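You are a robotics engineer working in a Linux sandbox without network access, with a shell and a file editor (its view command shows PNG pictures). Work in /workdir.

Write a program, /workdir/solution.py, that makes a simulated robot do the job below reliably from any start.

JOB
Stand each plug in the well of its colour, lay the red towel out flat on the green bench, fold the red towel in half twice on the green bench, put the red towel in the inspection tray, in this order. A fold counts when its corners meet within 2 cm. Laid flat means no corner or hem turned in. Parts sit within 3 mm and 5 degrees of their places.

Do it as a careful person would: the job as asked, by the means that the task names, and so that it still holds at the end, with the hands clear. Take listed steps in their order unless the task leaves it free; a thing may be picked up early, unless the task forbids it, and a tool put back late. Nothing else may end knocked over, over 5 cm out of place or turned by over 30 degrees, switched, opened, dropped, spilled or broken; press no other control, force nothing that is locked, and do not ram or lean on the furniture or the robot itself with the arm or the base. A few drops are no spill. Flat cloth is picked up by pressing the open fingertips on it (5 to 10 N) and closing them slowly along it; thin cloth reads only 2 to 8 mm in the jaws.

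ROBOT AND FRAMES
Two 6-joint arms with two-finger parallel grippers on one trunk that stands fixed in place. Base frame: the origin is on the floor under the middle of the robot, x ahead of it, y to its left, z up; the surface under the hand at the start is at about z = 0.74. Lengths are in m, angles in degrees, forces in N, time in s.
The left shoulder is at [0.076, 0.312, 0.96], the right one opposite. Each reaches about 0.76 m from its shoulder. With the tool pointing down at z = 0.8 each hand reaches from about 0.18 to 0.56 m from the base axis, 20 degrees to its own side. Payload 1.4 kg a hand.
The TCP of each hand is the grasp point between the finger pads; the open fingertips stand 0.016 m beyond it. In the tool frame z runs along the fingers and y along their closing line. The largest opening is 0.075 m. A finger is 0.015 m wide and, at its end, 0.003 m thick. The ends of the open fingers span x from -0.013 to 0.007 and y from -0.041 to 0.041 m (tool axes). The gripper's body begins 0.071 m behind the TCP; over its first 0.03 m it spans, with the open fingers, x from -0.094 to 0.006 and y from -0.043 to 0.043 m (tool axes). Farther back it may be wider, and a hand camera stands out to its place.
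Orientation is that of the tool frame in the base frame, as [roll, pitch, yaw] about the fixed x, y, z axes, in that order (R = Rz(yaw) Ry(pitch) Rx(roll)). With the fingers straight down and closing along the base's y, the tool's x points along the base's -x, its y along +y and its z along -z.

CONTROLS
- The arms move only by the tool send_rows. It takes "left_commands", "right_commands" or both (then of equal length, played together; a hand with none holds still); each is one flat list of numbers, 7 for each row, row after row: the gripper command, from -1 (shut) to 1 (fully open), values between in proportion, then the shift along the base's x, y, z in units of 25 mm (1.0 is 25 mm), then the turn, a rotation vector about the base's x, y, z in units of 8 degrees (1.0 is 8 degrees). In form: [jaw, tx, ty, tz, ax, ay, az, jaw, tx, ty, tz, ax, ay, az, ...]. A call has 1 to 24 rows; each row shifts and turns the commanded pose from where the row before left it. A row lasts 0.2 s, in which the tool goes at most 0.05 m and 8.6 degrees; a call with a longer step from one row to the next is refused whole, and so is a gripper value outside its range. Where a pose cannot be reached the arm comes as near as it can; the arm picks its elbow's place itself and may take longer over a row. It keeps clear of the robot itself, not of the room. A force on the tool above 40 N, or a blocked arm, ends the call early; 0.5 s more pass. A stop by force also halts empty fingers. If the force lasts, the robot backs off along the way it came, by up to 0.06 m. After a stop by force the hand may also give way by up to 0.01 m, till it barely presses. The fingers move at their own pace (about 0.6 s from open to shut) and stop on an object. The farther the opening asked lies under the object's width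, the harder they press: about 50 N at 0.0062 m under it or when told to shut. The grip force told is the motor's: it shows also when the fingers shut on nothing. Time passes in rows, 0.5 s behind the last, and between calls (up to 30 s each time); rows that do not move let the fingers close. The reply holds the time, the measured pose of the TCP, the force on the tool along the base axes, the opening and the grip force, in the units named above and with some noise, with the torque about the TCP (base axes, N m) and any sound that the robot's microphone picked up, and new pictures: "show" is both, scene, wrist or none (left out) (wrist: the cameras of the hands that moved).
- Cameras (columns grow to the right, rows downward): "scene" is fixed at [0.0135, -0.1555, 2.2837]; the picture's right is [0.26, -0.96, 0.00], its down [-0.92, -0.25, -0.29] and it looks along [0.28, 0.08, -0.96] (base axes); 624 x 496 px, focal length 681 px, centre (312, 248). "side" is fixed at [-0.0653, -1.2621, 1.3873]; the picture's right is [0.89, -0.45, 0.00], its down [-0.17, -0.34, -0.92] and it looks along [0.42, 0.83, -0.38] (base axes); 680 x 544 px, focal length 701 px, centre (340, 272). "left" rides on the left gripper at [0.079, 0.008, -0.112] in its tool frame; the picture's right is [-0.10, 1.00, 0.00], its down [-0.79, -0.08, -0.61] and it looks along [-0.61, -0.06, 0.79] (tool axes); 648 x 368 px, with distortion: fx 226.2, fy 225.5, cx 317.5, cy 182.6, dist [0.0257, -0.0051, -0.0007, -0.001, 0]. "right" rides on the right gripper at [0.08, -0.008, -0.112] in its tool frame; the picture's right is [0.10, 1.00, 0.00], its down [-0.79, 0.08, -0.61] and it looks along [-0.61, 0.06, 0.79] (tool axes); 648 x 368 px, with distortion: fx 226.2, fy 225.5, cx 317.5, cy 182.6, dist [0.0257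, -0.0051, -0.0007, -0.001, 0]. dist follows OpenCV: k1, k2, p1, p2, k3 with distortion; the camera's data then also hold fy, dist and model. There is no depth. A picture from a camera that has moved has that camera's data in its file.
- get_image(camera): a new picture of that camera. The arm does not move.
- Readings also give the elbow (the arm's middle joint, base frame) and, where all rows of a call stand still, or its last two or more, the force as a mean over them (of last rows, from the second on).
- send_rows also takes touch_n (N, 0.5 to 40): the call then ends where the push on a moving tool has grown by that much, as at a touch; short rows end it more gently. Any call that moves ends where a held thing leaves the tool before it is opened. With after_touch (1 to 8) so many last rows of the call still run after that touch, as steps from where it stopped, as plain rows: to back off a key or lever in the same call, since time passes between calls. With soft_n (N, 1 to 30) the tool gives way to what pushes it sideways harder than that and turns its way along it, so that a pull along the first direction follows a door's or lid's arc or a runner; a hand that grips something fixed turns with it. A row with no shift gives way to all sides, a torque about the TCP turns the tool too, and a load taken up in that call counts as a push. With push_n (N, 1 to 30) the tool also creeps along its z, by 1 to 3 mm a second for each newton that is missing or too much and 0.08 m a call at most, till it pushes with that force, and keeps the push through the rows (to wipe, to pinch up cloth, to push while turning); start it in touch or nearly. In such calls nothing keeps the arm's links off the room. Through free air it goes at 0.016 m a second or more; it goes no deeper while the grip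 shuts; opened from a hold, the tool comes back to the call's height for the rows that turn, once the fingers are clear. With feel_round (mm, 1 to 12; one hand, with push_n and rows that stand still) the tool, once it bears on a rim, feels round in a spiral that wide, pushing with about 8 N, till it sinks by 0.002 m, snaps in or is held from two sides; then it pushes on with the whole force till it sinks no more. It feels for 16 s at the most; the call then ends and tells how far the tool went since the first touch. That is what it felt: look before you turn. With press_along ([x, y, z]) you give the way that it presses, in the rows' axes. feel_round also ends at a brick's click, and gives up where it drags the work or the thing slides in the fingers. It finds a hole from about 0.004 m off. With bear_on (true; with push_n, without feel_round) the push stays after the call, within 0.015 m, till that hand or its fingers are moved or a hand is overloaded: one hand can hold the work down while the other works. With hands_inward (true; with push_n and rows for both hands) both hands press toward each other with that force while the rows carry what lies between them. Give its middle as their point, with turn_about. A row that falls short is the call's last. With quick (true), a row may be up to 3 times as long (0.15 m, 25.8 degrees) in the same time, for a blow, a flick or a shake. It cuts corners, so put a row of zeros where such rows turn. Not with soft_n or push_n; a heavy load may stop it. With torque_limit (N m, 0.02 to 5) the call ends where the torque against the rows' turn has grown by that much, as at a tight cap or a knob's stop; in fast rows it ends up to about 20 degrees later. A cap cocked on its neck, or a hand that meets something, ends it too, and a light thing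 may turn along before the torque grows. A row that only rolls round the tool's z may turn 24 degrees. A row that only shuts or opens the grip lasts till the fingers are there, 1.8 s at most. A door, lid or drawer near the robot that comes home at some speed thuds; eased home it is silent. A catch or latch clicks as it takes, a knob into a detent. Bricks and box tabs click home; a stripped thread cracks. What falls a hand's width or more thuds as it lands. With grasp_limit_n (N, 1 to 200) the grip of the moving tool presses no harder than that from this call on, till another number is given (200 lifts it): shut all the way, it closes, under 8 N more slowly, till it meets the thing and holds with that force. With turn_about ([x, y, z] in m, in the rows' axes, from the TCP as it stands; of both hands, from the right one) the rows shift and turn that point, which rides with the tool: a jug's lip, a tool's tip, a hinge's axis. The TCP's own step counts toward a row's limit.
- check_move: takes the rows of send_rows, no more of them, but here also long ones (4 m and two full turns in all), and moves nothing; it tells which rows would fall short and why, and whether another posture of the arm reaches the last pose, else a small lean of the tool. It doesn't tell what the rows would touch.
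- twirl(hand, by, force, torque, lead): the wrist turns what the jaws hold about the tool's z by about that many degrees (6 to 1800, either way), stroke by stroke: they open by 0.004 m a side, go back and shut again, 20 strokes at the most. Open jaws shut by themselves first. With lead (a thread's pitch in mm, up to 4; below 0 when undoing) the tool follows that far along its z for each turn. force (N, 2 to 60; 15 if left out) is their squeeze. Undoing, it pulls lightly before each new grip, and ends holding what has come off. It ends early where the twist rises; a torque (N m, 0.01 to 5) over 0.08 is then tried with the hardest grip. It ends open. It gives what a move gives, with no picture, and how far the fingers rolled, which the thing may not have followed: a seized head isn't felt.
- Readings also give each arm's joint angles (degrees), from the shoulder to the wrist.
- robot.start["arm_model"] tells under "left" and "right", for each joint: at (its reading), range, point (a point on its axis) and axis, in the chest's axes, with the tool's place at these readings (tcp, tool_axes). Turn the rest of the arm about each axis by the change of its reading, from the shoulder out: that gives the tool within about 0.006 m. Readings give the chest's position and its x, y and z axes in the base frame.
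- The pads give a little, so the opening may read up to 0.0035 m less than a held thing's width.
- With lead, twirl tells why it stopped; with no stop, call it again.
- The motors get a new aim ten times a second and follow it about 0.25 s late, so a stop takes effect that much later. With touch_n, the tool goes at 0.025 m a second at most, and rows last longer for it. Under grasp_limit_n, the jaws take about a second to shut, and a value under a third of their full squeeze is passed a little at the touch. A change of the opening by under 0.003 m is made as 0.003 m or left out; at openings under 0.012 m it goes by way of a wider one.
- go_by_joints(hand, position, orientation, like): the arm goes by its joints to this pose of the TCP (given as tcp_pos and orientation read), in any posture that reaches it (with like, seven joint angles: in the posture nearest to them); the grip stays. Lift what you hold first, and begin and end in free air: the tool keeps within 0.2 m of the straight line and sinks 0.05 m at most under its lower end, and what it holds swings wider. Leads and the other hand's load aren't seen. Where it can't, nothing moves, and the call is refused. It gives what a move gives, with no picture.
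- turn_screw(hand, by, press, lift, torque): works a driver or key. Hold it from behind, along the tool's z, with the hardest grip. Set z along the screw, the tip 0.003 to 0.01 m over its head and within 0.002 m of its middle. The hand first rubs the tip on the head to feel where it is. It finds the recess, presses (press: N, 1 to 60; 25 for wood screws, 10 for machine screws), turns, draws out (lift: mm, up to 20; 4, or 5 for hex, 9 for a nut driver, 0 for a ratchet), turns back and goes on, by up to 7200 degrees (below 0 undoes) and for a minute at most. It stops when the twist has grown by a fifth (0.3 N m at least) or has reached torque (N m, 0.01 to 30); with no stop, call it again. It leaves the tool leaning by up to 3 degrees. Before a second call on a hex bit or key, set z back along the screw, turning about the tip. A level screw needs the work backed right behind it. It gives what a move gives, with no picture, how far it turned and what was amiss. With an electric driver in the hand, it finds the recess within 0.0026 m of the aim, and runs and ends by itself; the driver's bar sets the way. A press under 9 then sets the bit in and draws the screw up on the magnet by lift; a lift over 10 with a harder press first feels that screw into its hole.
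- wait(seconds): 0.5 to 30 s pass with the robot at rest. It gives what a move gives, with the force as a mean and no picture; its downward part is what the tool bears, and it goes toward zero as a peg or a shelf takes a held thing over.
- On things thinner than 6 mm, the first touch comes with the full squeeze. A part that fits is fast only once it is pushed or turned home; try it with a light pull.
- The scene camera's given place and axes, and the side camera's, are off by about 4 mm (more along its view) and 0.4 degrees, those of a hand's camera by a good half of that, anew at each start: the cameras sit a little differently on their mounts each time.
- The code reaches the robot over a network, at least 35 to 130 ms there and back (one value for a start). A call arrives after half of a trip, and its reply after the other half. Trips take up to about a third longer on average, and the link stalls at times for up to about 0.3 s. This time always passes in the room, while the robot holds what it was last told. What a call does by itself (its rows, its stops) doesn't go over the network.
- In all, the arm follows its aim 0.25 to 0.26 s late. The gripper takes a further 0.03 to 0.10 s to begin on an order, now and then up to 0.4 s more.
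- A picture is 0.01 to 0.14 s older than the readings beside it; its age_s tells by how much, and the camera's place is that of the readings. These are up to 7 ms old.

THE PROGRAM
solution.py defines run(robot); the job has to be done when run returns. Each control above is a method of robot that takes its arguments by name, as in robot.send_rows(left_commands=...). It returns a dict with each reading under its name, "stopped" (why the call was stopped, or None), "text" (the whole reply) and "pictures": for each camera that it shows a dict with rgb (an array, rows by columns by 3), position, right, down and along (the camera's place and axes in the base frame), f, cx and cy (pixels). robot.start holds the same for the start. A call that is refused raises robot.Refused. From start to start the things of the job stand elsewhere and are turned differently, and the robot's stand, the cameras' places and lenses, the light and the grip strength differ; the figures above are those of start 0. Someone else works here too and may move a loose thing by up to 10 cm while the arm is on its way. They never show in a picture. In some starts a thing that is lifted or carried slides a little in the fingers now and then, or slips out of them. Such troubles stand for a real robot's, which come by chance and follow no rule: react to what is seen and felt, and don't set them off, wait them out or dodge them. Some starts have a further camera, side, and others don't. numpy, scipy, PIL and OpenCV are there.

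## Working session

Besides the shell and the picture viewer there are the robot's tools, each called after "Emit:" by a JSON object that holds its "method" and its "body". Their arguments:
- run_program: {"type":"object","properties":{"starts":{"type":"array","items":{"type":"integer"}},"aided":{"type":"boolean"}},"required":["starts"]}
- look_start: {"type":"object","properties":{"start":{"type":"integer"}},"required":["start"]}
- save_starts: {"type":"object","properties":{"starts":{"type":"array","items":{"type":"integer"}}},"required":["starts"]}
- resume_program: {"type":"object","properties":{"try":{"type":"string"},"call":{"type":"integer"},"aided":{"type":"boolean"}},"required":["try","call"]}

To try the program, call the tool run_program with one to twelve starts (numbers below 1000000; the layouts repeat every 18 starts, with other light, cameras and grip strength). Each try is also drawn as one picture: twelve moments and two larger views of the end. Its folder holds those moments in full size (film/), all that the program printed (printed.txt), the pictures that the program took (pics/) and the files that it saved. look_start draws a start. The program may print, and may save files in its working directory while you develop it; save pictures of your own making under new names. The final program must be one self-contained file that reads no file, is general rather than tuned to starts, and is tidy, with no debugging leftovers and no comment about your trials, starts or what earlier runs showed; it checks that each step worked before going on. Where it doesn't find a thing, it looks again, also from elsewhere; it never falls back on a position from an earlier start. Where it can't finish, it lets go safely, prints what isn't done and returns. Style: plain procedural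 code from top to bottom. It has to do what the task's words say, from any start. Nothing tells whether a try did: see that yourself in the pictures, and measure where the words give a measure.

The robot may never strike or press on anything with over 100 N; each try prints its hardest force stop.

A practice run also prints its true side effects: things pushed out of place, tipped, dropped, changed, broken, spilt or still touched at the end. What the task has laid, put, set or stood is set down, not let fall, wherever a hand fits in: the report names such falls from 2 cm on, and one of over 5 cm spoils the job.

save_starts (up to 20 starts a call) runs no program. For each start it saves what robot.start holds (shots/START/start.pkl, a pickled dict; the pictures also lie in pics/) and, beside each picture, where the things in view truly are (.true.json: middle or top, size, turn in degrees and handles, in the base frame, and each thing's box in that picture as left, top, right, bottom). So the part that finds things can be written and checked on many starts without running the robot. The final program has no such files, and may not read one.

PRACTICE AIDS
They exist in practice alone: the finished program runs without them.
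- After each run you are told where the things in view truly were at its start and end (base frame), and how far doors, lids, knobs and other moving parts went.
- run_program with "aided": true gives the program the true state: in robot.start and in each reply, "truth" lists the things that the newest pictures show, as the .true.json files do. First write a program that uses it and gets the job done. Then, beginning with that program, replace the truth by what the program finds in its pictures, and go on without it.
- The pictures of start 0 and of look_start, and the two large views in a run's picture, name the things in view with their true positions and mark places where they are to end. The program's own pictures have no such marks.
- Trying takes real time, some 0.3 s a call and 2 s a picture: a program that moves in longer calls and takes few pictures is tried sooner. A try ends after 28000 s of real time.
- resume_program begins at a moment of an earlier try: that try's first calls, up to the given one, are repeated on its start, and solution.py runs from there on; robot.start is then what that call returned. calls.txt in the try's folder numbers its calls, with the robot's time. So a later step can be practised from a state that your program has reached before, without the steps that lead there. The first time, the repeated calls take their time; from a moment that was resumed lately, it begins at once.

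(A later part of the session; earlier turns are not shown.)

```bash
cd /workdir; cat src/72_outline.py src/75_slide.py src/90_run.py
```

```text
# ---------------------------------------------------------------- the towel's outline

def towel_in(view, z=0.004):
    """What a view shows of the towel: the places that it covers, its outline (anticlockwise), middle and area; or None."""
    red = (top_view(view, view.red, z) > 0.5) & (top_view(view, view.hidden, z) < 0.5)
    parts = blobs(grown(shrunk(grown(red, 1), 2), 1))
    if not parts or parts[0].sum() * CELL ** 2 < 0.002:
        return None
    covered = ndimage.binary_fill_holes(parts[0])
    points = at_height(map_place(np.argwhere(covered)), 0.0)
    border = cv2.findContours(covered.astype(np.uint8), cv2.RETR_EXTERNAL, cv2.CHAIN_APPROX_NONE)[0][0][:, 0, ::-1]
    return Record(covered=covered, points=points, outline=at_height(map_place(border), 0.0),
                  middle=points.mean(0), area=len(points) * CELL ** 2)


def corner_near(towel, end):
    """A tip of the outline, the way inward from it, and the angle that the towel fills round it."""
    near = towel.points[length(towel.points - end) < 0.045]
    return Record(tip=end, inward=unit(near.mean(0) - end), angle=2 * len(near) * CELL ** 2 / 0.045 ** 2)


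def outermost(towel, outward):
    out = towel.outline @ outward
    end = towel.outline[np.argmax(out)]
    return corner_near(towel, towel.outline[(out > out.max() - 0.002) & (length(towel.outline - end) < 0.01)].mean(0))


def corner_shift(view, corner):
    """How far from its known place a close view shows a corner; None if it doesn't show it."""
    steps = np.arange(-0.05, 0.05, 0.001)
    points = corner.tip + at_height(np.stack(np.meshgrid(steps, steps), -1), 0.003)
    pixels = project(view, points)
    red = shrunk((sample(view.red, pixels) > 0.35) & (sample(view.hidden, pixels) < 0.5) & in_picture(view, pixels), 1)
    offsets = at_height(points[red] - corner.tip, 0.0)
    if len(offsets) < 100:
        return None
    out = -offsets @ corner.inward - 0.25 * np.abs(offsets @ np.cross(EZ, corner.inward))
    moved = offsets[out > out.max() - 0.002].mean(0)
    return moved - 0.001 * corner.inward if length(moved) < 0.04 else None


def outline_corners(towel):
    """The tips of the outline, anticlockwise."""
    corners = []
    for corner in sorted((outermost(towel, direction(angle)) for angle in np.radians(np.arange(0, 360, 15))), key=lambda corner: corner.angle):
        if all(length(corner.tip - other.tip) > 0.035 for other in corners):
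            corners.append(corner)
    return sorted(corners, key=lambda corner: heading(corner.tip - towel.middle))


def hems(towel):
    """Pairs of tips that may be the two ends of one side of the towel, with the towel on the left of the way from
    the first to the second; the likeliest first. The far one is best: it trailed when the towel was laid out."""
    found = []
    for first, second in itertools.permutations(outline_corners(towel), 2):
        span, along = length(second.tip - first.tip), unit(second.tip - first.tip)
        beyond = np.max((towel.outline - first.tip) @ np.cross(along, EZ))
        chord = np.linspace(first.tip, second.tip, 12)
        wavy = length(chord[:, None] - towel.outline).min(1).max()
        if 0.24 < span < 0.38 and beyond < 0.035 and wavy < 0.045:
            blunt = sum((max(np.degrees(corner.angle) - 105, 0) / 15) ** 2 + (max(75 - np.degrees(corner.angle), 0) / 30) ** 2
                        for corner in (first, second))
            short = (max(TOWEL_SIDE - 0.015 - span, 0) / 0.03) ** 2
            found.append(Record(cost=blunt + short + (max(beyond, wavy) / 0.025) ** 2 + 1.5 * (1 - along[1]), ends=(first, second)))
    return sorted(found, key=lambda hem: hem.cost)


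def four_corners(towel):
    """The corners (anticlockwise) of a towel that lies about as a rectangle. Beside its tip, each has the place where
    the lines of its two sides meet."""
    middle, short, long, yaw = bounding_rectangle(towel.outline)
    offsets, lines = towel.outline - at_height(middle, 0.0), []
    for side in range(4):
        out, along = direction(yaw + side * np.pi / 2), direction(yaw + (side + 1) * np.pi / 2)
        near = (np.abs(offsets @ along) < 0.38 * (long, short)[side % 2]) & (offsets @ out > 0)
        slope, reach = np.polyfit(offsets[near] @ along, offsets[near] @ out + CELL / 2, 1) if near.sum() > 4 else (0.0, 0.0)
        lines.append(np.r_[(out - slope * along)[:2], reach])
    corners = []
    for side in range(4):
        pair, outward = np.array([lines[side - 1], lines[side]]), direction(yaw + (side - 0.5) * np.pi / 2)
        meeting = at_height(middle + np.linalg.lstsq(pair[:, :2], pair[:, 2], rcond=None)[0], 0.0)
        end = outermost(towel, outward).tip
        corners.append(Record(tip=end, inward=-outward, meeting=meeting, missing=(meeting - end) @ outward))
    return corners


def corner_pairs(towel):
    """Each two corners, with the share that their distance is short of the flat towel's; the shortest first."""
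    corners = four_corners(towel)
    pairs = [Record(corners=(corners[a], corners[b]),
                    short=1 - length(corners[a].meeting - corners[b].meeting) / TOWEL_SIDE / np.sqrt(1 + (b - a == 2)))
             for a, b in itertools.combinations(range(4), 2)]
    return sorted(pairs, key=lambda pair: -pair.short)


def sides_of(towel):
    """The near, right, far and left side of a towel that lies about as a rectangle: the middle, the way inward and the length."""
    corners = four_corners(towel)
    sides = [Record(tip=(a.meeting + b.meeting) / 2, inward=unit(np.cross(EZ, b.meeting - a.meeting)), span=length(b.meeting - a.meeting))
             for a, b in zip(corners, corners[1:] + corners[:1])]
    near = int(np.argmax([side.inward[0] for side in sides]))
    return sides[near:] + sides[:near]


def fills_rectangle(towel):
    _, short, long, _ = bounding_rectangle(towel.outline)
    return towel.area > 0.82 * short * long


def is_flat(towel, allowance=1.0):
    """Whether the outline is the whole square: no corner is missing, and no ridge draws two corners together."""
    note("FLAT", round(towel.area / TOWEL_SIDE ** 2, 3), fills_rectangle(towel) and (np.array([c.missing for c in four_corners(towel)]) * 1000, np.array([p.short for p in corner_pairs(towel)]) * 100))  #DEV
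    return (fills_rectangle(towel) and towel.area > 0.955 * TOWEL_SIDE ** 2 and corner_pairs(towel)[0].short < SPAN_SHORT * allowance
            and max(corner.missing for corner in four_corners(towel)) < CORNER_MISSING * allowance)


def has_shape(towel, folds, allowance):
    """Whether the outline is that of the towel laid flat and folded in half so many times."""
    if not fills_rectangle(towel):
        return False
    spans = np.sort([side.span for side in sides_of(towel)])
    missing = max(corner.missing for corner in four_corners(towel))
    note("SHAPE", folds, round(towel.area / TOWEL_SIDE ** 2, 3), spans * 1000, missing * 1000)  #DEV
    over = spans - TOWEL_SIDE * np.where(np.arange(4) < 2 * folds, 0.5, 1.0)
    faults = (-over.min() / 0.016, over.max() / FOLD_OVERSIZE[folds], missing / FOLD_MISSING[folds],
              (1 - towel.area * 2 ** folds / TOWEL_SIDE ** 2) / (0.045 + 0.04 * folds))
    return max(faults) < allowance


def shows_towel(view, towel):
    """Whether a hand's view shows the towel where it was."""
    near = length(map_points()[..., :2] - view.tool[0][:2]) < 0.16
    seen = near & (top_view(view, 1 - view.hidden, 0.006) > 0.99)
    wrong = seen & ((top_view(view, view.red, 0.010) > 0.3) & ~grown(towel.covered, 8)
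                    | (top_view(view, view.bench) > 0.5) & shrunk(towel.covered, 6))
    note("  wrong", round(wrong.sum() * CELL ** 2 * 1e4, 1))  #DEV
    return wrong.sum() * CELL ** 2 < 0.0015


def find_towel(job):
    """The towel as the scene camera shows it, or else as a hand's camera does."""
    towel = towel_in(look_at_bench(job))
    towel_truth(job, "look"); side_shot(job)  #DEV
    for x, y in itertools.product((-0.25, 0.0), (0.0, 0.3, -0.3)):
        point = None if towel else next(viewpoints(job, np.array([x, y, 0.0])), None)
        if point:
            travel(job, point.hand, point.place, point.axes, rest=1)
            towel = towel_in(scene_view(job)) or towel_in(hand_view(job, point.hand))
    if towel is None:
        raise Trouble("the towel was not found")
    return towel


# ---------------------------------------------------------------- sliding the towel along the bench

def approach(job, towel, poses, opening):
    """Bring hands above these poses and look. Returns the poses less the arms' drift; None if the towel has moved."""
    middle, found = np.mean([place for place, _ in poses.values()], 0), {}
    for hand, (place, axes) in poses.items():
        job.arms[hand].opening = opening
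        apart = unit(place - middle) * max(0.11 - length(place - middle), 0)
        travel(job, hand, place + apart + 0.06 * EZ, axes, beside=bool(found), rest=1)
        view = hand_view(job, hand)
        if not shows_towel(view, towel):
            return None
        found[hand] = place - at_height(drift(job, hand, view), 0.0), axes
    return found


def on_floor(place, axes, floor=0.0):
    """This pose, raised or lowered until the lowest part of the sliding fingertips is at the floor's height."""
    lowest = min(axes[2] @ [x, side * SLIDE_OPENING / 2, TIP] for x in (-0.010, 0.006) for side in (-1, 1))
    return at_height(place, floor - lowest), axes


def plan_slide(job, points, anchor, stops, stretch=0.0):
    """Plan for hands to press on points of the towel and slide it, so that an anchor on it goes through stops;
    each is a place and the turn since the start. The hands may also draw apart. None if that cannot be done."""
    stops = np.array([np.r_[place[:2], turn] for place, turn in [(anchor, 0.0)] + stops])
    steps = np.vstack([stops[:1]] + [np.linspace(a, b, 2 + int(abs(b[2] - a[2]) / 0.25))[1:] for a, b in zip(stops, stops[1:])])
    choices = {hand: [] for hand in points}
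    for hand, yaw in itertools.product(points, np.radians([0, 30, -30, 60, -60, 90, -90])):
        offset = at_height(points[hand] - anchor, 0.0)
        keys = [(at_height(step, 0.004) + rotation(EZ * step[2]) @ (offset + apart * unit(offset)), tool_axes(yaw + step[2]))
                for step, apart in zip(steps, np.linspace(0, stretch / 2, len(steps)))]
        if tray_height(job, np.array([point for point, _ in keys]), SLIDE_OPENING / 2 + 0.01).any():
            return None
        poses = list(itertools.takewhile(bool, (eased(job, hand, *key) for key in keys)))
        leans = np.arccos(np.minimum([-axes[2, 2] for _, axes in poses], 1))
        if len(poses) == len(keys) and leans.max() < 0.9:
            choices[hand].append(Record(cost=abs(yaw) + 3 * leans.mean() + 3 * np.ptp(leans), keys=keys, start=poses[0]))
    for ways in sorted(itertools.product(*choices.values()), key=lambda ways: sum(way.cost for way in ways))[:8]:
        starts = {hand: way.start for hand, way in zip(points, ways)}
        paths = tip_paths(job, {hand: way.keys for hand, way in zip(points, ways)}, starts)
        if paths:
            return Record(cost=sum(way.cost for way in ways), starts=starts, paths=paths)
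    return None


def glide(job, plan, poses):
    """Lead hands that were pressed down at these poses along the paths of a plan."""
    floors = {hand: pose(job, hand)[0][2] - poses[hand][0][2] for hand in poses}
    note("slide", plan.cost, floors)  #DEV
    done = move(job, {hand: [on_floor(*step, floors[hand]) for step in plan.paths[hand]] for hand in poses},
                speed=0.06, push_n=LIGHT_PUSH, press_along=[0, 0, -1])
    [state(job, hand, "slid") for hand in poses]  #DEV
    return done


def slide(job, towel, plan):
    """Carry out a plan to slide the towel; the hands stay on it. True if that was done."""
    poses = plan and approach(job, towel, {hand: on_floor(*start) for hand, start in plan.starts.items()}, SLIDE_OPENING)
    if not poses:
        return False
    press(job, poses, LIGHT_PUSH)
    return glide(job, plan, poses)


def towel_home(job):
    """Where the middle of the towel lies best while it is flat."""
    return lay_lane(job, TOWEL_SIDE)[1] + 0.16 * EX


def plan_comb(job, towel):
    """Plans to draw the towel's near side over the edge of the bench, and to pull it home by its far side."""
    near, _, far, _ = sides_of(towel)
    over = np.clip(TOWEL_SIDE + 0.015 - length(far.tip - near.tip), 0.05, 0.075)
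    lane, square = lay_lane(job, TOWEL_SIDE)[1], -heading(near.inward)
    middle = near.tip + (lane[0] + BENCH_HALF[0] + over) * near.inward
    aside = np.cross(EZ, near.inward) * (near.span / 2 - 0.06)
    end = np.array([lane[0], np.clip(near.tip[1], lane[1] - 0.04, lane[1] + 0.04), 0.0])
    out = plan_slide(job, {"left": middle + aside, "right": middle - aside}, middle, [(end + 0.06 * EX, square), (end, square)])
    middle = end + rotation(EZ * square) @ (far.tip + 0.045 * far.inward - middle)
    aside = rotation(EZ * square) @ np.cross(far.inward, EZ) * (far.span / 2 - 0.06)
    home = towel_home(job) + (TOWEL_SIDE / 2 - 0.045) * EX, np.pi / 2 - heading(aside)
    return out, out and plan_slide(job, {"left": middle + aside, "right": middle - aside}, middle, [home], 0.008)


def comb(job, towel):
    """Let the near side hang over the edge of the bench, where whatever is turned in falls open, and pull it back.
    One hand always presses on the towel, so that it cannot slide off."""
    out, back = plan_comb(job, towel)
    if not back:
        return False
    note("COMB")  #DEV
    if slide(job, towel, out):
        poses = {hand: on_floor(*start) for hand, start in back.starts.items()}
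        for hand, (place, axes) in poses.items():
            go_vertically(job, hand, 0.05)
            move(job, {hand: [(place + 0.05 * EZ, axes)]})
            press(job, {hand: (place, axes)}, LIGHT_PUSH)
        glide(job, back, poses)
    return True


def iron(job, towel):
    """Open each corner that is turned in: one finger pins the towel while the other strokes outward over it."""
    holds, around = [], surroundings(job)
    for corner in four_corners(towel):
        point = corner.meeting + np.clip(2 * corner.missing + 0.015, 0.05, 0.13) * corner.inward
        spots = [Record(point=point, closing=heading(corner.inward) + turn, opening=0.014, cost=(turn / 0.3) ** 2) for turn in (0, -0.4, 0.4)]
        if corner.missing > CORNER_MISSING:
            holds += sorted((hold for hand in HANDS for hold in pinch_holds(job, around, hand, spots)), key=lambda hold: hold.cost)[:1]
    for hold in holds:
        note("IRON", hold.hand, hold.point, hold.cost)  #DEV
        inward = direction(hold.closing)
        axes = dipped(hold.axes, inward, -0.03)
        poses = approach(job, towel, {hold.hand: (ground_place(hold.point, axes), axes)}, hold.opening)
        if not poses:
            break
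        press(job, poses, FIRM_PUSH)
        rub(job, {hold.hand: 0.5 * inward}, FULL_OPEN - 0.001)
    return bool(holds)


def stretch(job, towel):
    """Pull out the ridges between the two corners that they bring nearest together."""
    for pair in corner_pairs(towel):
        ends = sorted((corner.meeting + 0.06 * corner.inward for corner in pair.corners), key=lambda end: -end[1])
        middle = np.mean(ends, 0)
        plan = pair.short > SPAN_SHORT and plan_slide(job, dict(zip(HANDS, ends)), middle, [(middle, 0.0)], 0.02 + 0.5 * pair.short)
        if plan:
            note("STRETCH", pair.short, ends)  #DEV
            slide(job, towel, plan)
            return True
    return False


def smooth(job, towel, done):
    """Do the next step that a towel needs which lies open but for a strip, corners or ridges, and add it to those done.
    False if none is left to try."""
    if towel.area < 0.7 * TOWEL_SIDE ** 2 or not fills_rectangle(towel) or min(corner.missing for corner in four_corners(towel)) < -0.035:
        return False
    near, right, far, left = (TOWEL_SIDE - side.span for side in sides_of(towel))
    steps = [] if max(near, far) > 0.07 else [comb] if max(left, right) > 0.022 else [iron, stretch, comb]
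    for step in steps + ([stretch] if comb in done and max(left, right) < 0.04 else []):
        if done.count(step) < 2 + (step is stretch) and step(job, towel):
            done.append(step)
            return True
    return False


def plan_hem_lay(job, towel):
    plans = [(hem, plan_hem(job, towel, hem)) for hem in hems(towel)[:4] if hem.cost < 6]
    return min(((2 * hem.cost + 0.3 * plan.cost, plan) for hem, plan in plans if plan), key=lambda pair: pair[0], default=(0, None))[1]


def flatten(job):
    """Lay the towel out and smooth it, until it is seen to lie flat where it can be folded."""
    done, hem_lays, drags = [], 0, 0
    for _ in range(50):
        towel = find_towel(job)
        checkpoint(job, "s%d" % DEV.calls)  #DEV
        if is_flat(towel, 1 + 0.1 * len(done)) and plan_fold(job, towel, 0):
            return
        try:
            if not smooth(job, towel, done):
                plan = plan_hem_lay(job, towel) if hem_lays < 3 and towel.area > 0.55 * TOWEL_SIDE ** 2 else None
                done, hem_lays = [], hem_lays + 1 if plan else 0
                note("BY HEM" if plan else "DRAG")  #DEV
                if plan:
                    take_and_lay(job, plan)
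                else:
                    drags += 1
                    lay_by_ends(job, towel, top_first=job.free_side.any() or drags % 3 == 0)
            job.free_side = np.zeros(3)
            let_go(job)
        except (Slipped, Trouble) as trouble:
            print("Starting again with the towel:", trouble)
            note("SLIPPED", repr(trouble))  #DEV
            set_down(job)
    raise Trouble("the towel would not lie flat")


# ---------------------------------------------------------------- the whole job

def unseen_plugs(job):
    """The colours of the plugs that no close look shows in their wells."""
    unseen = list(COLOURS)
    for point in itertools.islice(viewpoints(job, in_rack(job.rack, WELLS_MIDDLE)), 4):
        travel(job, point.hand, point.place, point.axes, rest=1)
        view = hand_view(job, point.hand)
        unseen = [colour for colour in unseen if not shows_seated(job, view, colour)]
        if not unseen:
            break
    return unseen


def do_towel(job):
    """Flatten the towel, fold it and put it away; begin again from flat whenever a step has spoilt it.
    The last attempts allow for more."""
    for allowance in FOLD_ALLOWANCES:
        flatten(job)
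        try:
            if fold_and_put_away(job, allowance):
                return
            print("The towel is not as it should be; starting again from flat.")
        except (Slipped, Trouble) as trouble:
            print("Starting again with the towel:", trouble)
            set_down(job)
        note("AGAIN")  #DEV
    raise Trouble("the towel is not folded and in the tray")


def run(robot):
    robot = Spy(robot)  #DEV
    job, undone = new_job(robot), ["plugs in their wells", "towel flattened, folded twice and in the tray"]
    try:
        survey(job)
        for hand in HANDS:
            calibrate(job, hand)
        checkpoint(job, "cal")  #DEV
        seat_plugs(job)
        checkpoint(job, "plugs")  #DEV
        undone = undone[1:]
        do_towel(job)
        undone = ["%s plug in its well" % colour for colour in unseen_plugs(job)]
        look_at_bench(job)
    except (Trouble, Slipped, robot.Refused) as trouble:
        print("Stopped:", trouble)
        let_go(job)
    print("Not done: " + "; ".join(undone) if undone else "The job is done.")
```

```bash
cd /workdir; for s in 20 63 49 59 80 60; do echo "=== $s"; grep -nE "SHAPE|FOLD|pinched|hover|CHECK|AGAIN|IN TRAY|gap|TOWEL" runs/118_start$s/notes.txt | tail -42 | cut -c1-210; done | head -150
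```

```text
=== 20
92:[183] CHECKPOINT s183 call 183 clock 331.7
97:[192] pinched left [-0.321  0.285  0.015] F [4.0, -3.0, 11.2] w 0.0729 0.0  [-0.324  0.281 -0.   ]
99:[195] TOWEL look [-0.336 -0.038  0.004  0.015 -0.041  0.001  0.016  0.316  0.003 -0.335  0.304  0.013] open 1.0 top 0.013 gaps [351. 499. 342. 357. 492. 351.]
100:[196] CHECKPOINT s196 call 196 clock 349.3
102:[196] FOLD 0 (np.float64(0.6668709407776451), [(array([-0.157,  0.299,  0.   ]), -90, 0), (array([-0.158, -0.023,  0.   ]), 90, 0)])
104:[197] TOWEL look [-0.336 -0.038  0.004  0.015 -0.041  0.001  0.016  0.316  0.003 -0.335  0.304  0.013] open 1.0 top 0.013 gaps [351. 499. 342. 357. 492. 351.]
105:[198] CHECKPOINT fold_once call 198 clock 349.3
106:[198] FOLD 0 (np.float64(0.6667545197602667), [(array([-0.158,  0.299,  0.   ]), -90, 0), (array([-0.158, -0.023,  0.   ]), 90, 0)])
111:[208] pinched left [-0.157  0.303  0.015] F [0.9, -2.2, 9.3] w 0.0025 27.0  [-0.157  0.303 -0.001]
112:[208] pinched right [-0.157 -0.028  0.017] F [0.1, 1.9, 9.5] w 0.0023 27.0  [-0.157 -0.028  0.001]
113:[209] TOWEL pleat [-0.317 -0.042  0.005  0.    -0.042  0.001  0.002  0.316  0.003 -0.317  0.307  0.013] open 0.92 top 0.018 gaps [317. 480. 349. 358. 472. 319.]
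116:[212] TOWEL carried [ 0.039 -0.038  0.023  0.061 -0.039  0.035  0.069  0.316  0.03   0.044  0.306  0.023] open 0.14 top 0.195 gaps [ 25. 355. 344. 355. 346.  28.]
119:[215] TOWEL carried [-0.066 -0.036  0.001 -0.069 -0.036  0.003 -0.073  0.321  0.01  -0.07   0.317  0.001] open 0.51 top 0.026 gaps [  4. 357. 353. 357. 353.  10.]
121:[222] TOWEL look [-0.066 -0.036  0.001 -0.069 -0.036  0.003 -0.073  0.321  0.01  -0.07   0.317  0.001] open 0.52 top 0.012 gaps [  4. 357. 353. 357. 353.  10.]
122:[223] CHECKPOINT turn_half call 223 clock 398.5
123:[223] SHAPE 1 0.498 [173.171 174.674 353.917 356.002] 6.3656
132:[243] TOWEL look [-0.319  0.055  0.001 -0.319  0.058  0.003  0.035  0.051  0.008  0.033  0.049  0.001] open 0.51 top 0.012 gaps [  4. 354. 352. 354. 352.   8.]
133:[244] CHECKPOINT fold_again call 244 clock 434.6
134:[244] SHAPE 1 0.496 [173.896 174.369 352.6   353.828] 7.369
135:[244] FOLD 1 (np.float64(13.817183507213539), [(array([-0.144,  0.214,  0.   ]), -90, 30), (array([-0.143,  0.076,  0.   ]), 90, 30)])
140:[257] pinched left [-0.139  0.211  0.017] F [-1.2, 0.8, 10.2] w 0.003 27.1  [-0.139  0.202  0.004]
141:[258] TOWEL pleat [-0.317  0.073  0.001 -0.317  0.077  0.002  0.033  0.064  0.009  0.03   0.06   0.001] open 0.47 top 0.024 gaps [  4. 350. 347. 350. 347.   9.]
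142:[263] hover right [-0.144  0.079  0.026] F [0.6, -0.3, 0.6] w 0.0524 0.1  [-0.144  0.092  0.016] 52.0
143:[264] TOWEL hover [-0.303  0.09   0.001 -0.303  0.094  0.002  0.001  0.082  0.005 -0.002  0.079  0.001] open 0.36 top 0.098 gaps [  4. 304. 301. 304. 301.   6.]
144:[265] pinched right [-0.143  0.079  0.026] F [-0.2, -0.1, -0.3] w 0.0048 27.3  [-0.143  0.092  0.016]
145:[266] TOWEL pleat [-0.286  0.082  0.001 -0.286  0.086  0.002  0.004  0.085  0.004 -0.001  0.082  0.001] open 0.35 top 0.098 gaps [  4. 290. 285. 290. 285.   7.]
148:[269] TOWEL carried [0.067 0.063 0.023 0.066 0.062 0.035 0.078 0.056 0.035 0.067 0.062 0.029] open 0.07 top 0.2 gaps [12. 18.  6. 13.  6. 14.]
151:[272] TOWEL carried [-0.062  0.068  0.001 -0.075  0.062  0.003 -0.061  0.067  0.019 -0.064  0.07   0.003] open 0.24 top 0.033 gaps [14. 18.  3. 22. 14. 17.]
153:[279] TOWEL look [-0.06   0.069  0.001 -0.072  0.063  0.003 -0.059  0.067  0.018 -0.062  0.071  0.003] open 0.26 top 0.019 gaps [14. 17.  3. 20. 13. 16.]
154:[280] CHECKPOINT turn_quarter call 280 clock 502.6
155:[280] SHAPE 2 0.249 [169.089 177.015 180.127 180.175] 9.1174
161:[291] TOWEL look [-0.018  0.079  0.001 -0.012  0.066  0.003 -0.015  0.079  0.016 -0.019  0.078  0.003] open 0.26 top 0.019 gaps [14. 15.  2. 19. 14. 14.]
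162:[292] CHECKPOINT draw_into_tray call 292 clock 523.3
163:[292] SHAPE 2 0.253 [172.208 175.733 181.289 182.363] 10.7651
166:[300] pinched right [-0.098 -0.058  0.02 ] F [-1.2, -2.8, 10.5] w 0.0085 49.5  [-0.095 -0.057  0.004]
167:[301] TOWEL pleat [-0.03   0.09   0.001 -0.022  0.078  0.003 -0.028  0.089  0.016 -0.031  0.088  0.003] open 0.23 top 0.024 gaps [15. 15.  3. 18. 13. 13.]
169:[304] TOWEL carried [-0.034 -0.108  0.001 -0.027 -0.12   0.005 -0.026 -0.124  0.019 -0.035 -0.11   0.003] open 0.22 top 0.09 gaps [14. 25.  3. 15. 13. 23.]
171:[306] TOWEL carried [-0.029 -0.192  0.011 -0.025 -0.195  0.01  -0.021 -0.213  0.017 -0.031 -0.192  0.012] open 0.25 top 0.036 gaps [ 5. 23.  2. 20.  7. 24.]
173:[311] TOWEL look [-0.029 -0.192  0.01  -0.025 -0.195  0.01  -0.021 -0.213  0.016 -0.031 -0.192  0.012] open 0.26 top 0.026 gaps [ 5. 23.  3. 19.  7. 24.]
174:[312] CHECKPOINT end call 312 clock 555.3
175:[312] IN TRAY True [-8.298 -0.492  0.   ]
176:[312] SHAPE 2 0.258 [172.055 174.685 183.055 188.621] 11.1886
=== 63
77:[152] TOWEL look [-0.296  0.233  0.011 -0.3   -0.106  0.025  0.006 -0.098  0.006 -0.008  0.247  0.009] open 0.91 top 0.025 gaps [339. 448. 288. 307. 458. 345.]
78:[153] CHECKPOINT s153 call 153 clock 287.9
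92:[191] TOWEL look [-0.326  0.238  0.001 -0.326 -0.114  0.001  0.027 -0.109  0.006  0.023  0.237  0.009] open 1.0 top 0.009 gaps [352. 495. 349. 353. 495. 346.]
93:[192] CHECKPOINT s192 call 192 clock 345.4
95:[192] FOLD 0 (np.float64(1.3215457921081881), [(array([-0.151,  0.225,  0.   ]), -90, 0), (array([-0.149, -0.099,  0.   ]), 90, 12)])
97:[193] TOWEL look [-0.326  0.238  0.001 -0.326 -0.114  0.001  0.027 -0.109  0.006  0.023  0.237  0.009] open 1.0 top 0.009 gaps [352. 495. 349. 353. 495. 346.]
98:[194] CHECKPOINT fold_once call 194 clock 345.4
99:[194] FOLD 0 (np.float64(1.3213073768157904), [(array([-0.151,  0.224,  0.   ]), -90, 0), (array([-0.149, -0.099,  0.   ]), 90, 12)])
104:[208] pinched left [-0.149  0.229  0.016] F [-0.5, -0.4, 9.2] w 0.0024 24.6  [-0.149  0.229  0.   ]
105:[208] pinched right [-0.148 -0.096  0.017] F [-2.2, -1.0, 9.0] w 0.0024 26.7  [-0.148 -0.093  0.001]
106:[209] TOWEL pleat [-0.307  0.24   0.001 -0.307 -0.113  0.001  0.012 -0.109  0.006  0.007  0.239  0.009] open 0.92 top 0.021 gaps [353. 473. 314. 319. 472. 348.]
109:[212] TOWEL carried [ 0.022  0.234  0.022  0.027 -0.115  0.02   0.048 -0.114  0.03   0.034  0.23   0.032] open 0.15 top 0.194 gaps [349. 349.  16.  23. 345. 344.]
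112:[215] TOWEL carried [-0.13   0.235  0.002 -0.125 -0.117  0.009 -0.126 -0.116  0.01  -0.129  0.231  0.011] open 0.51 top 0.025 gaps [352. 351.  10.   2. 348. 347.]
114:[222] TOWEL look [-0.129  0.235  0.002 -0.125 -0.117  0.008 -0.126 -0.116  0.01  -0.129  0.231  0.011] open 0.52 top 0.011 gaps [352. 351.  10.   2. 348. 347.]
115:[223] CHECKPOINT turn_half call 223 clock 400.9
116:[223] SHAPE 1 0.5 [175.902 175.986 350.703 354.817] 9.8148
125:[241] TOWEL look [ 0.032 -0.113  0.002 -0.32  -0.104  0.009 -0.318 -0.103  0.01   0.027 -0.114  0.011] open 0.51 top 0.011 gaps [352. 350.  10.   2. 347. 345.]
126:[242] CHECKPOINT fold_again call 242 clock 438.6
127:[242] SHAPE 1 0.498 [172.876 175.266 354.917 355.212] 9.0493
128:[242] FOLD 1 (np.float64(15.280526394203138), [(array([-0.143,  0.048,  0.   ]), -91, 38), (array([-0.146, -0.09 ,  0.   ]), 89, 30)])
133:[255] pinched left [-0.139  0.045  0.017] F [-1.4, 1.5, 10.2] w 0.0036 28.4  [-0.14   0.035  0.004]
134:[256] TOWEL pleat [ 0.033 -0.107  0.002 -0.317 -0.093  0.009 -0.316 -0.093  0.01   0.028 -0.108  0.011] open 0.48 top 0.018 gaps [350. 349.  10.   1. 345. 344.]
135:[259] hover right [-0.146 -0.086  0.027] F [-0.3, 0.6, 1.5] w 0.052 0.1  [-0.146 -0.073  0.017] 52.0
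136:[260] TOWEL hover [ 0.012 -0.072  0.002 -0.301 -0.076  0.009 -0.299 -0.076  0.01   0.007 -0.074  0.012] open 0.41 top 0.091 gaps [313. 311.  11.   2. 308. 306.]
137:[261] pinched right [-0.145 -0.086  0.026] F [0.2, 0.5, 1.0] w 0.0041 27.1  [-0.145 -0.074  0.016]
138:[262] TOWEL pleat [-0.011 -0.085  0.004 -0.275 -0.089  0.009 -0.273 -0.088  0.009 -0.019 -0.086  0.011] open 0.36 top 0.092 gaps [264. 262.  11.   2. 256. 254.]
141:[265] TOWEL carried [ 0.049 -0.117  0.038  0.028 -0.119  0.04   0.02  -0.118  0.045  0.052 -0.121  0.054] open 0.08 top 0.203 gaps [21. 30. 17.  9. 28. 33.]
144:[268] TOWEL carried [-0.14  -0.128  0.008 -0.142 -0.132  0.002 -0.151 -0.132  0.001 -0.154 -0.129  0.014] open 0.24 top 0.049 gaps [ 7. 14. 15.  9. 17. 14.]
146:[275] TOWEL look [-0.139 -0.128  0.008 -0.141 -0.132  0.002 -0.149 -0.132  0.001 -0.152 -0.129  0.014] open 0.27 top 0.017 gaps [ 7. 13. 14.  8. 17. 14.]
147:[276] CHECKPOINT turn_quarter call 276 clock 504.9
148:[276] SHAPE 2 0.253 [174.774 175.68  177.563 181.552] 8.2796
154:[290] TOWEL look [-0.012  0.001  0.008 -0.009 -0.003  0.001 -0.013 -0.011  0.001 -0.017 -0.011  0.015] open 0.26 top 0.016 gaps [ 9. 14. 15.  9. 18. 15.]
155:[291] CHECKPOINT draw_into_tray call 291 clock 530.3
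156:[291] SHAPE 2 0.247 [172.942 174.306 174.942 180.347] 6.8969
159:[299] pinched right [-0.163 -0.066  0.018] F [-3.5, -3.0, 9.8] w 0.0044 6.7  [-0.162 -0.065  0.002]
160:[300] TOWEL pleat [-0.013  0.002  0.008 -0.01  -0.002  0.001 -0.013 -0.01   0.001 -0.02  -0.01   0.015] open 0.23 top 0.034 gaps [ 9. 14. 16.  9. 19. 16.]
162:[303] TOWEL carried [-0.028 -0.114  0.008 -0.023 -0.115  0.002 -0.021 -0.117  0.001 -0.026 -0.132  0.019] open 0.21 top 0.096 gaps [ 8. 10. 21.  3. 24. 24.]
164:[305] TOWEL carried [-0.034 -0.192  0.015 -0.029 -0.19   0.007 -0.026 -0.187  0.005 -0.03  -0.216  0.019] open 0.25 top 0.04 gaps [10. 14. 25.  5. 29. 32.]
166:[310] TOWEL look [-0.034 -0.191  0.014 -0.029 -0.19   0.007 -0.026 -0.187  0.005 -0.029 -0.214  0.019] open 0.25 top 0.037 gaps [ 9. 13. 24.  5. 27. 31.]
167:[311] CHECKPOINT end call 311 clock 563.9
168:[311] IN TRAY True [-0.429  6.387  0.   ]
169:[311] SHAPE 2 0.248 [165.739 172.864 180.659 186.718] 15.1416
=== 49
88:[175] TOWEL look [-0.296  0.24   0.028  0.     0.226  0.001 -0.03  -0.126  0.004 -0.299 -0.09   0.016] open 0.88 top 0.028 gaps [298. 453. 330. 353. 435. 272.]
89:[176] CHECKPOINT s176 call 176 clock 315.7
103:[212] TOWEL look [-0.33   0.245  0.001  0.025  0.231  0.001  0.006 -0.122  0.004 -0.35  -0.1    0.001] open 1.0 top 0.008 gaps [355. 498. 346. 354. 500. 357.]
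104:[213] CHECKPOINT s213 call 213 clock 372.9
106:[213] FOLD 0 (np.float64(0.6915913520453705), [(array([-0.154,  0.227,  0.   ]), -93, 0), (array([-0.17 , -0.097,  0.   ]), 87, 0)])
108:[214] TOWEL look [-0.33   0.245  0.001  0.025  0.231  0.001  0.006 -0.122  0.004 -0.35  -0.1    0.001] open 1.0 top 0.008 gaps [355. 498. 346. 354. 500. 357.]
109:[215] CHECKPOINT fold_once call 215 clock 372.9
110:[215] FOLD 0 (np.float64(0.6915540543628234), [(array([-0.154,  0.227,  0.   ]), -93, 0), (array([-0.17 , -0.097,  0.   ]), 87, 0)])
115:[231] pinched left [-0.153  0.231  0.018] F [0.0, -2.1, 9.7] w 0.0026 23.0  [-0.153  0.231  0.002]
116:[231] pinched right [-0.168 -0.1    0.01 ] F [-2.0, 0.0, 9.6] w 0.0026 24.7  [-0.168 -0.1   -0.006]
117:[232] TOWEL pleat [-0.312  0.246  0.001  0.01   0.233  0.001 -0.01  -0.122  0.004 -0.33  -0.103  0.001] open 0.92 top 0.015 gaps [322. 476. 349. 356. 478. 321.]
120:[235] TOWEL carried [ 0.057  0.231  0.021  0.063  0.232  0.028  0.077 -0.122  0.036  0.065 -0.116  0.031] open 0.14 top 0.201 gaps [  9. 354. 347. 354. 348.  14.]
123:[238] TOWEL carried [-0.068  0.231  0.008 -0.063  0.233  0.011 -0.071 -0.121  0.01  -0.07  -0.117  0.006] open 0.5 top 0.027 gaps [  6. 352. 348. 354. 350.   6.]
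125:[245] TOWEL look [-0.068  0.231  0.008 -0.063  0.233  0.011 -0.071 -0.121  0.01  -0.07  -0.117  0.006] open 0.51 top 0.011 gaps [  6. 352. 348. 354. 350.   6.]
126:[246] CHECKPOINT turn_half call 246 clock 430.7
127:[246] SHAPE 1 0.497 [172.309 175.402 353.619 354.022] 5.5489
136:[268] TOWEL look [ 0.029 -0.05   0.009  0.029 -0.055  0.011 -0.325 -0.055  0.011 -0.321 -0.056  0.006] open 0.51 top 0.011 gaps [  5. 354. 350. 354. 350.   6.]
137:[269] CHECKPOINT fold_again call 269 clock 473.2
138:[269] SHAPE 1 0.496 [172.878 173.234 353.719 356.838] 7.9746
139:[269] FOLD 1 (np.float64(15.557349098158056), [(array([-0.147,  0.106,  0.   ]), -90, 38), (array([-0.149, -0.031,  0.   ]), 90, 24)])
144:[282] pinched left [-0.144  0.104  0.018] F [-1.8, 1.3, 8.2] w 0.0035 24.7  [-0.144  0.093  0.006]
145:[283] TOWEL pleat [ 0.03  -0.046  0.008  0.031 -0.05   0.011 -0.322 -0.044  0.011 -0.318 -0.046  0.007] open 0.48 top 0.018 gaps [  5. 352. 348. 353. 349.   6.]
146:[288] hover right [-0.149 -0.026  0.027] F [0.8, 0.3, -0.7] w 0.0518 0.1  [-0.149 -0.014  0.016] 46.0
147:[289] TOWEL hover [ 0.008 -0.017  0.009  0.009 -0.022  0.011 -0.303 -0.027  0.011 -0.298 -0.029  0.007] open 0.4 top 0.092 gaps [  5. 311. 306. 312. 307.   7.]
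148:[290] pinched right [-0.149 -0.027  0.026] F [-0.3, 0.3, 0.6] w 0.0038 24.3  [-0.149 -0.015  0.015]
149:[291] TOWEL pleat [-0.019 -0.029  0.008 -0.021 -0.034  0.009 -0.282 -0.036  0.011 -0.282 -0.034  0.007] open 0.35 top 0.093 gaps [  5. 263. 263. 261. 261.   4.]
152:[294] TOWEL carried [ 0.088 -0.07   0.042  0.091 -0.077  0.054  0.042 -0.07   0.046  0.069 -0.073  0.042] open 0.07 top 0.206 gaps [14. 46. 19. 50. 25. 27.]
155:[297] TOWEL carried [-0.075 -0.079  0.013 -0.082 -0.083  0.013 -0.085 -0.087  0.001 -0.075 -0.082  0.001] open 0.25 top 0.043 gaps [ 8. 18. 12. 13. 14. 11.]
157:[304] TOWEL look [-0.074 -0.079  0.012 -0.08  -0.083  0.012 -0.085 -0.087  0.001 -0.074 -0.082  0.001] open 0.27 top 0.015 gaps [ 7. 17. 11. 13. 13. 12.]
158:[305] CHECKPOINT turn_quarter call 305 clock 538.9
159:[305] SHAPE 2 0.255 [173.206 176.176 181.137 182.647] 11.1759
165:[319] TOWEL look [-0.021  0.072  0.012 -0.016  0.066  0.011 -0.012  0.062  0.001 -0.018  0.072  0.001] open 0.27 top 0.014 gaps [ 8. 17. 11. 11. 12. 12.]
166:[320] CHECKPOINT draw_into_tray call 320 clock 566.5
167:[320] SHAPE 2 0.255 [174.508 176.847 179.161 181.246] 9.6345
170:[330] pinched right [-0.11  -0.068  0.011] F [3.2, -0.8, 10.8] w 0.0032 57.6  [-0.11  -0.067 -0.005]
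171:[331] TOWEL pleat [-0.022  0.07   0.013 -0.021  0.061  0.011 -0.013  0.061  0.001 -0.019  0.07   0.001] open 0.23 top 0.029 gaps [ 9. 17. 12. 13. 14. 11.]
173:[334] TOWEL carried [-0.05  -0.1    0.008 -0.048 -0.111  0.01  -0.037 -0.105  0.001 -0.046 -0.098  0.001] open 0.22 top 0.099 gaps [11. 16.  8. 15. 16. 11.]
175:[336] TOWEL carried [-0.05  -0.187  0.018 -0.049 -0.198  0.016 -0.037 -0.186  0.005 -0.046 -0.18   0.005] open 0.25 top 0.043 gaps [11. 18. 15. 20. 21. 11.]
177:[341] TOWEL look [-0.05  -0.187  0.018 -0.049 -0.197  0.016 -0.037 -0.186  0.005 -0.045 -0.18   0.005] open 0.25 top 0.037 gaps [10. 18. 16. 20. 21. 10.]
178:[342] CHECKPOINT end call 342 clock 600.9
179:[342] IN TRAY True [-10.209   5.46    0.   ]
180:[342] SHAPE 2 0.249 [160.971 174.874 183.696 189.156] 11.4564
=== 59
74:[133] pinched right [-0.083  0.182  0.016] F [1.0, -1.6, 10.0] w 0.002 47.7  [-0.078  0.187  0.002]
76:[142] TOWEL hanging [ 0.086  0.046  0.4    0.058 -0.036  0.075  0.08   0.316  0.056  0.062  0.328  0.385] open 0.11 top 0.4 gaps [336. 437. 283. 353. 478. 330.]
77:[145] TOWEL laid [-0.285  0.052  0.002 -0.036 -0.049  0.001 -0.006  0.305  0.005 -0.303  0.325  0.022] open 0.84 top 0.024 gaps [269. 377. 274. 355. 460. 298.]
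80:[151] TOWEL look [-0.281  0.     0.002 -0.035 -0.049  0.001 -0.009  0.305  0.005 -0.312  0.323  0.026] open 0.87 top 0.026 gaps [251. 409. 325. 355. 464. 304.]
81:[152] CHECKPOINT s152 call 152 clock 286.3
95:[184] TOWEL look [-0.327 -0.003  0.001  0.03   0.001  0.001  0.016  0.358  0.005 -0.323  0.349  0.001] open 0.97 top 0.014 gaps [357. 498. 352. 357. 496. 339.]
96:[185] CHECKPOINT s185 call 185 clock 336.2
107:[204] TOWEL look [-0.325 -0.019  0.001  0.029 -0.005  0.001  0.009  0.349  0.005 -0.332  0.332  0.001] open 0.97 top 0.011 gaps [354. 497. 351. 355. 494. 341.]
108:[205] CHECKPOINT s205 call 205 clock 362.6
110:[205] FOLD 0 (np.float64(0.749003311914619), [(array([-0.161,  0.32 ,  0.   ]), -88, 0), (array([-0.149,  0.002,  0.   ]), 92, 0)])
112:[206] TOWEL look [-0.325 -0.019  0.001  0.029 -0.005  0.001  0.009  0.349  0.005 -0.332  0.332  0.001] open 0.97 top 0.011 gaps [354. 497. 351. 355. 494. 341.]
113:[207] CHECKPOINT fold_once call 207 clock 362.6
114:[207] FOLD 0 (np.float64(0.7490997835350245), [(array([-0.161,  0.32 ,  0.   ]), -88, 0), (array([-0.149,  0.002,  0.   ]), 92, 0)])
119:[222] pinched left [-0.163  0.326  0.016] F [2.5, -2.4, 11.1] w 0.0023 24.6  [-0.163  0.326 -0.   ]
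120:[222] pinched right [-0.148 -0.002  0.016] F [1.4, 1.3, 10.3] w 0.0023 22.9  [-0.148 -0.002  0.   ]
121:[223] TOWEL pleat [-0.307 -0.022  0.001  0.014 -0.01   0.001 -0.003  0.348  0.005 -0.32   0.33   0.001] open 0.92 top 0.023 gaps [321. 479. 352. 358. 477. 318.]
124:[226] TOWEL carried [0.033 0.003 0.023 0.045 0.    0.03  0.052 0.357 0.032 0.032 0.347 0.022] open 0.14 top 0.196 gaps [ 14. 355. 344. 357. 347.  24.]
127:[229] TOWEL carried [-0.125  0.003  0.001 -0.121  0.002  0.003 -0.143  0.358  0.006 -0.14   0.354  0.001] open 0.49 top 0.043 gaps [  5. 355. 351. 357. 353.   7.]
129:[236] TOWEL look [-0.125  0.003  0.001 -0.121  0.002  0.003 -0.142  0.358  0.005 -0.139  0.355  0.001] open 0.49 top 0.042 gaps [  5. 355. 352. 357. 353.   6.]
130:[237] CHECKPOINT turn_half call 237 clock 418.1
```

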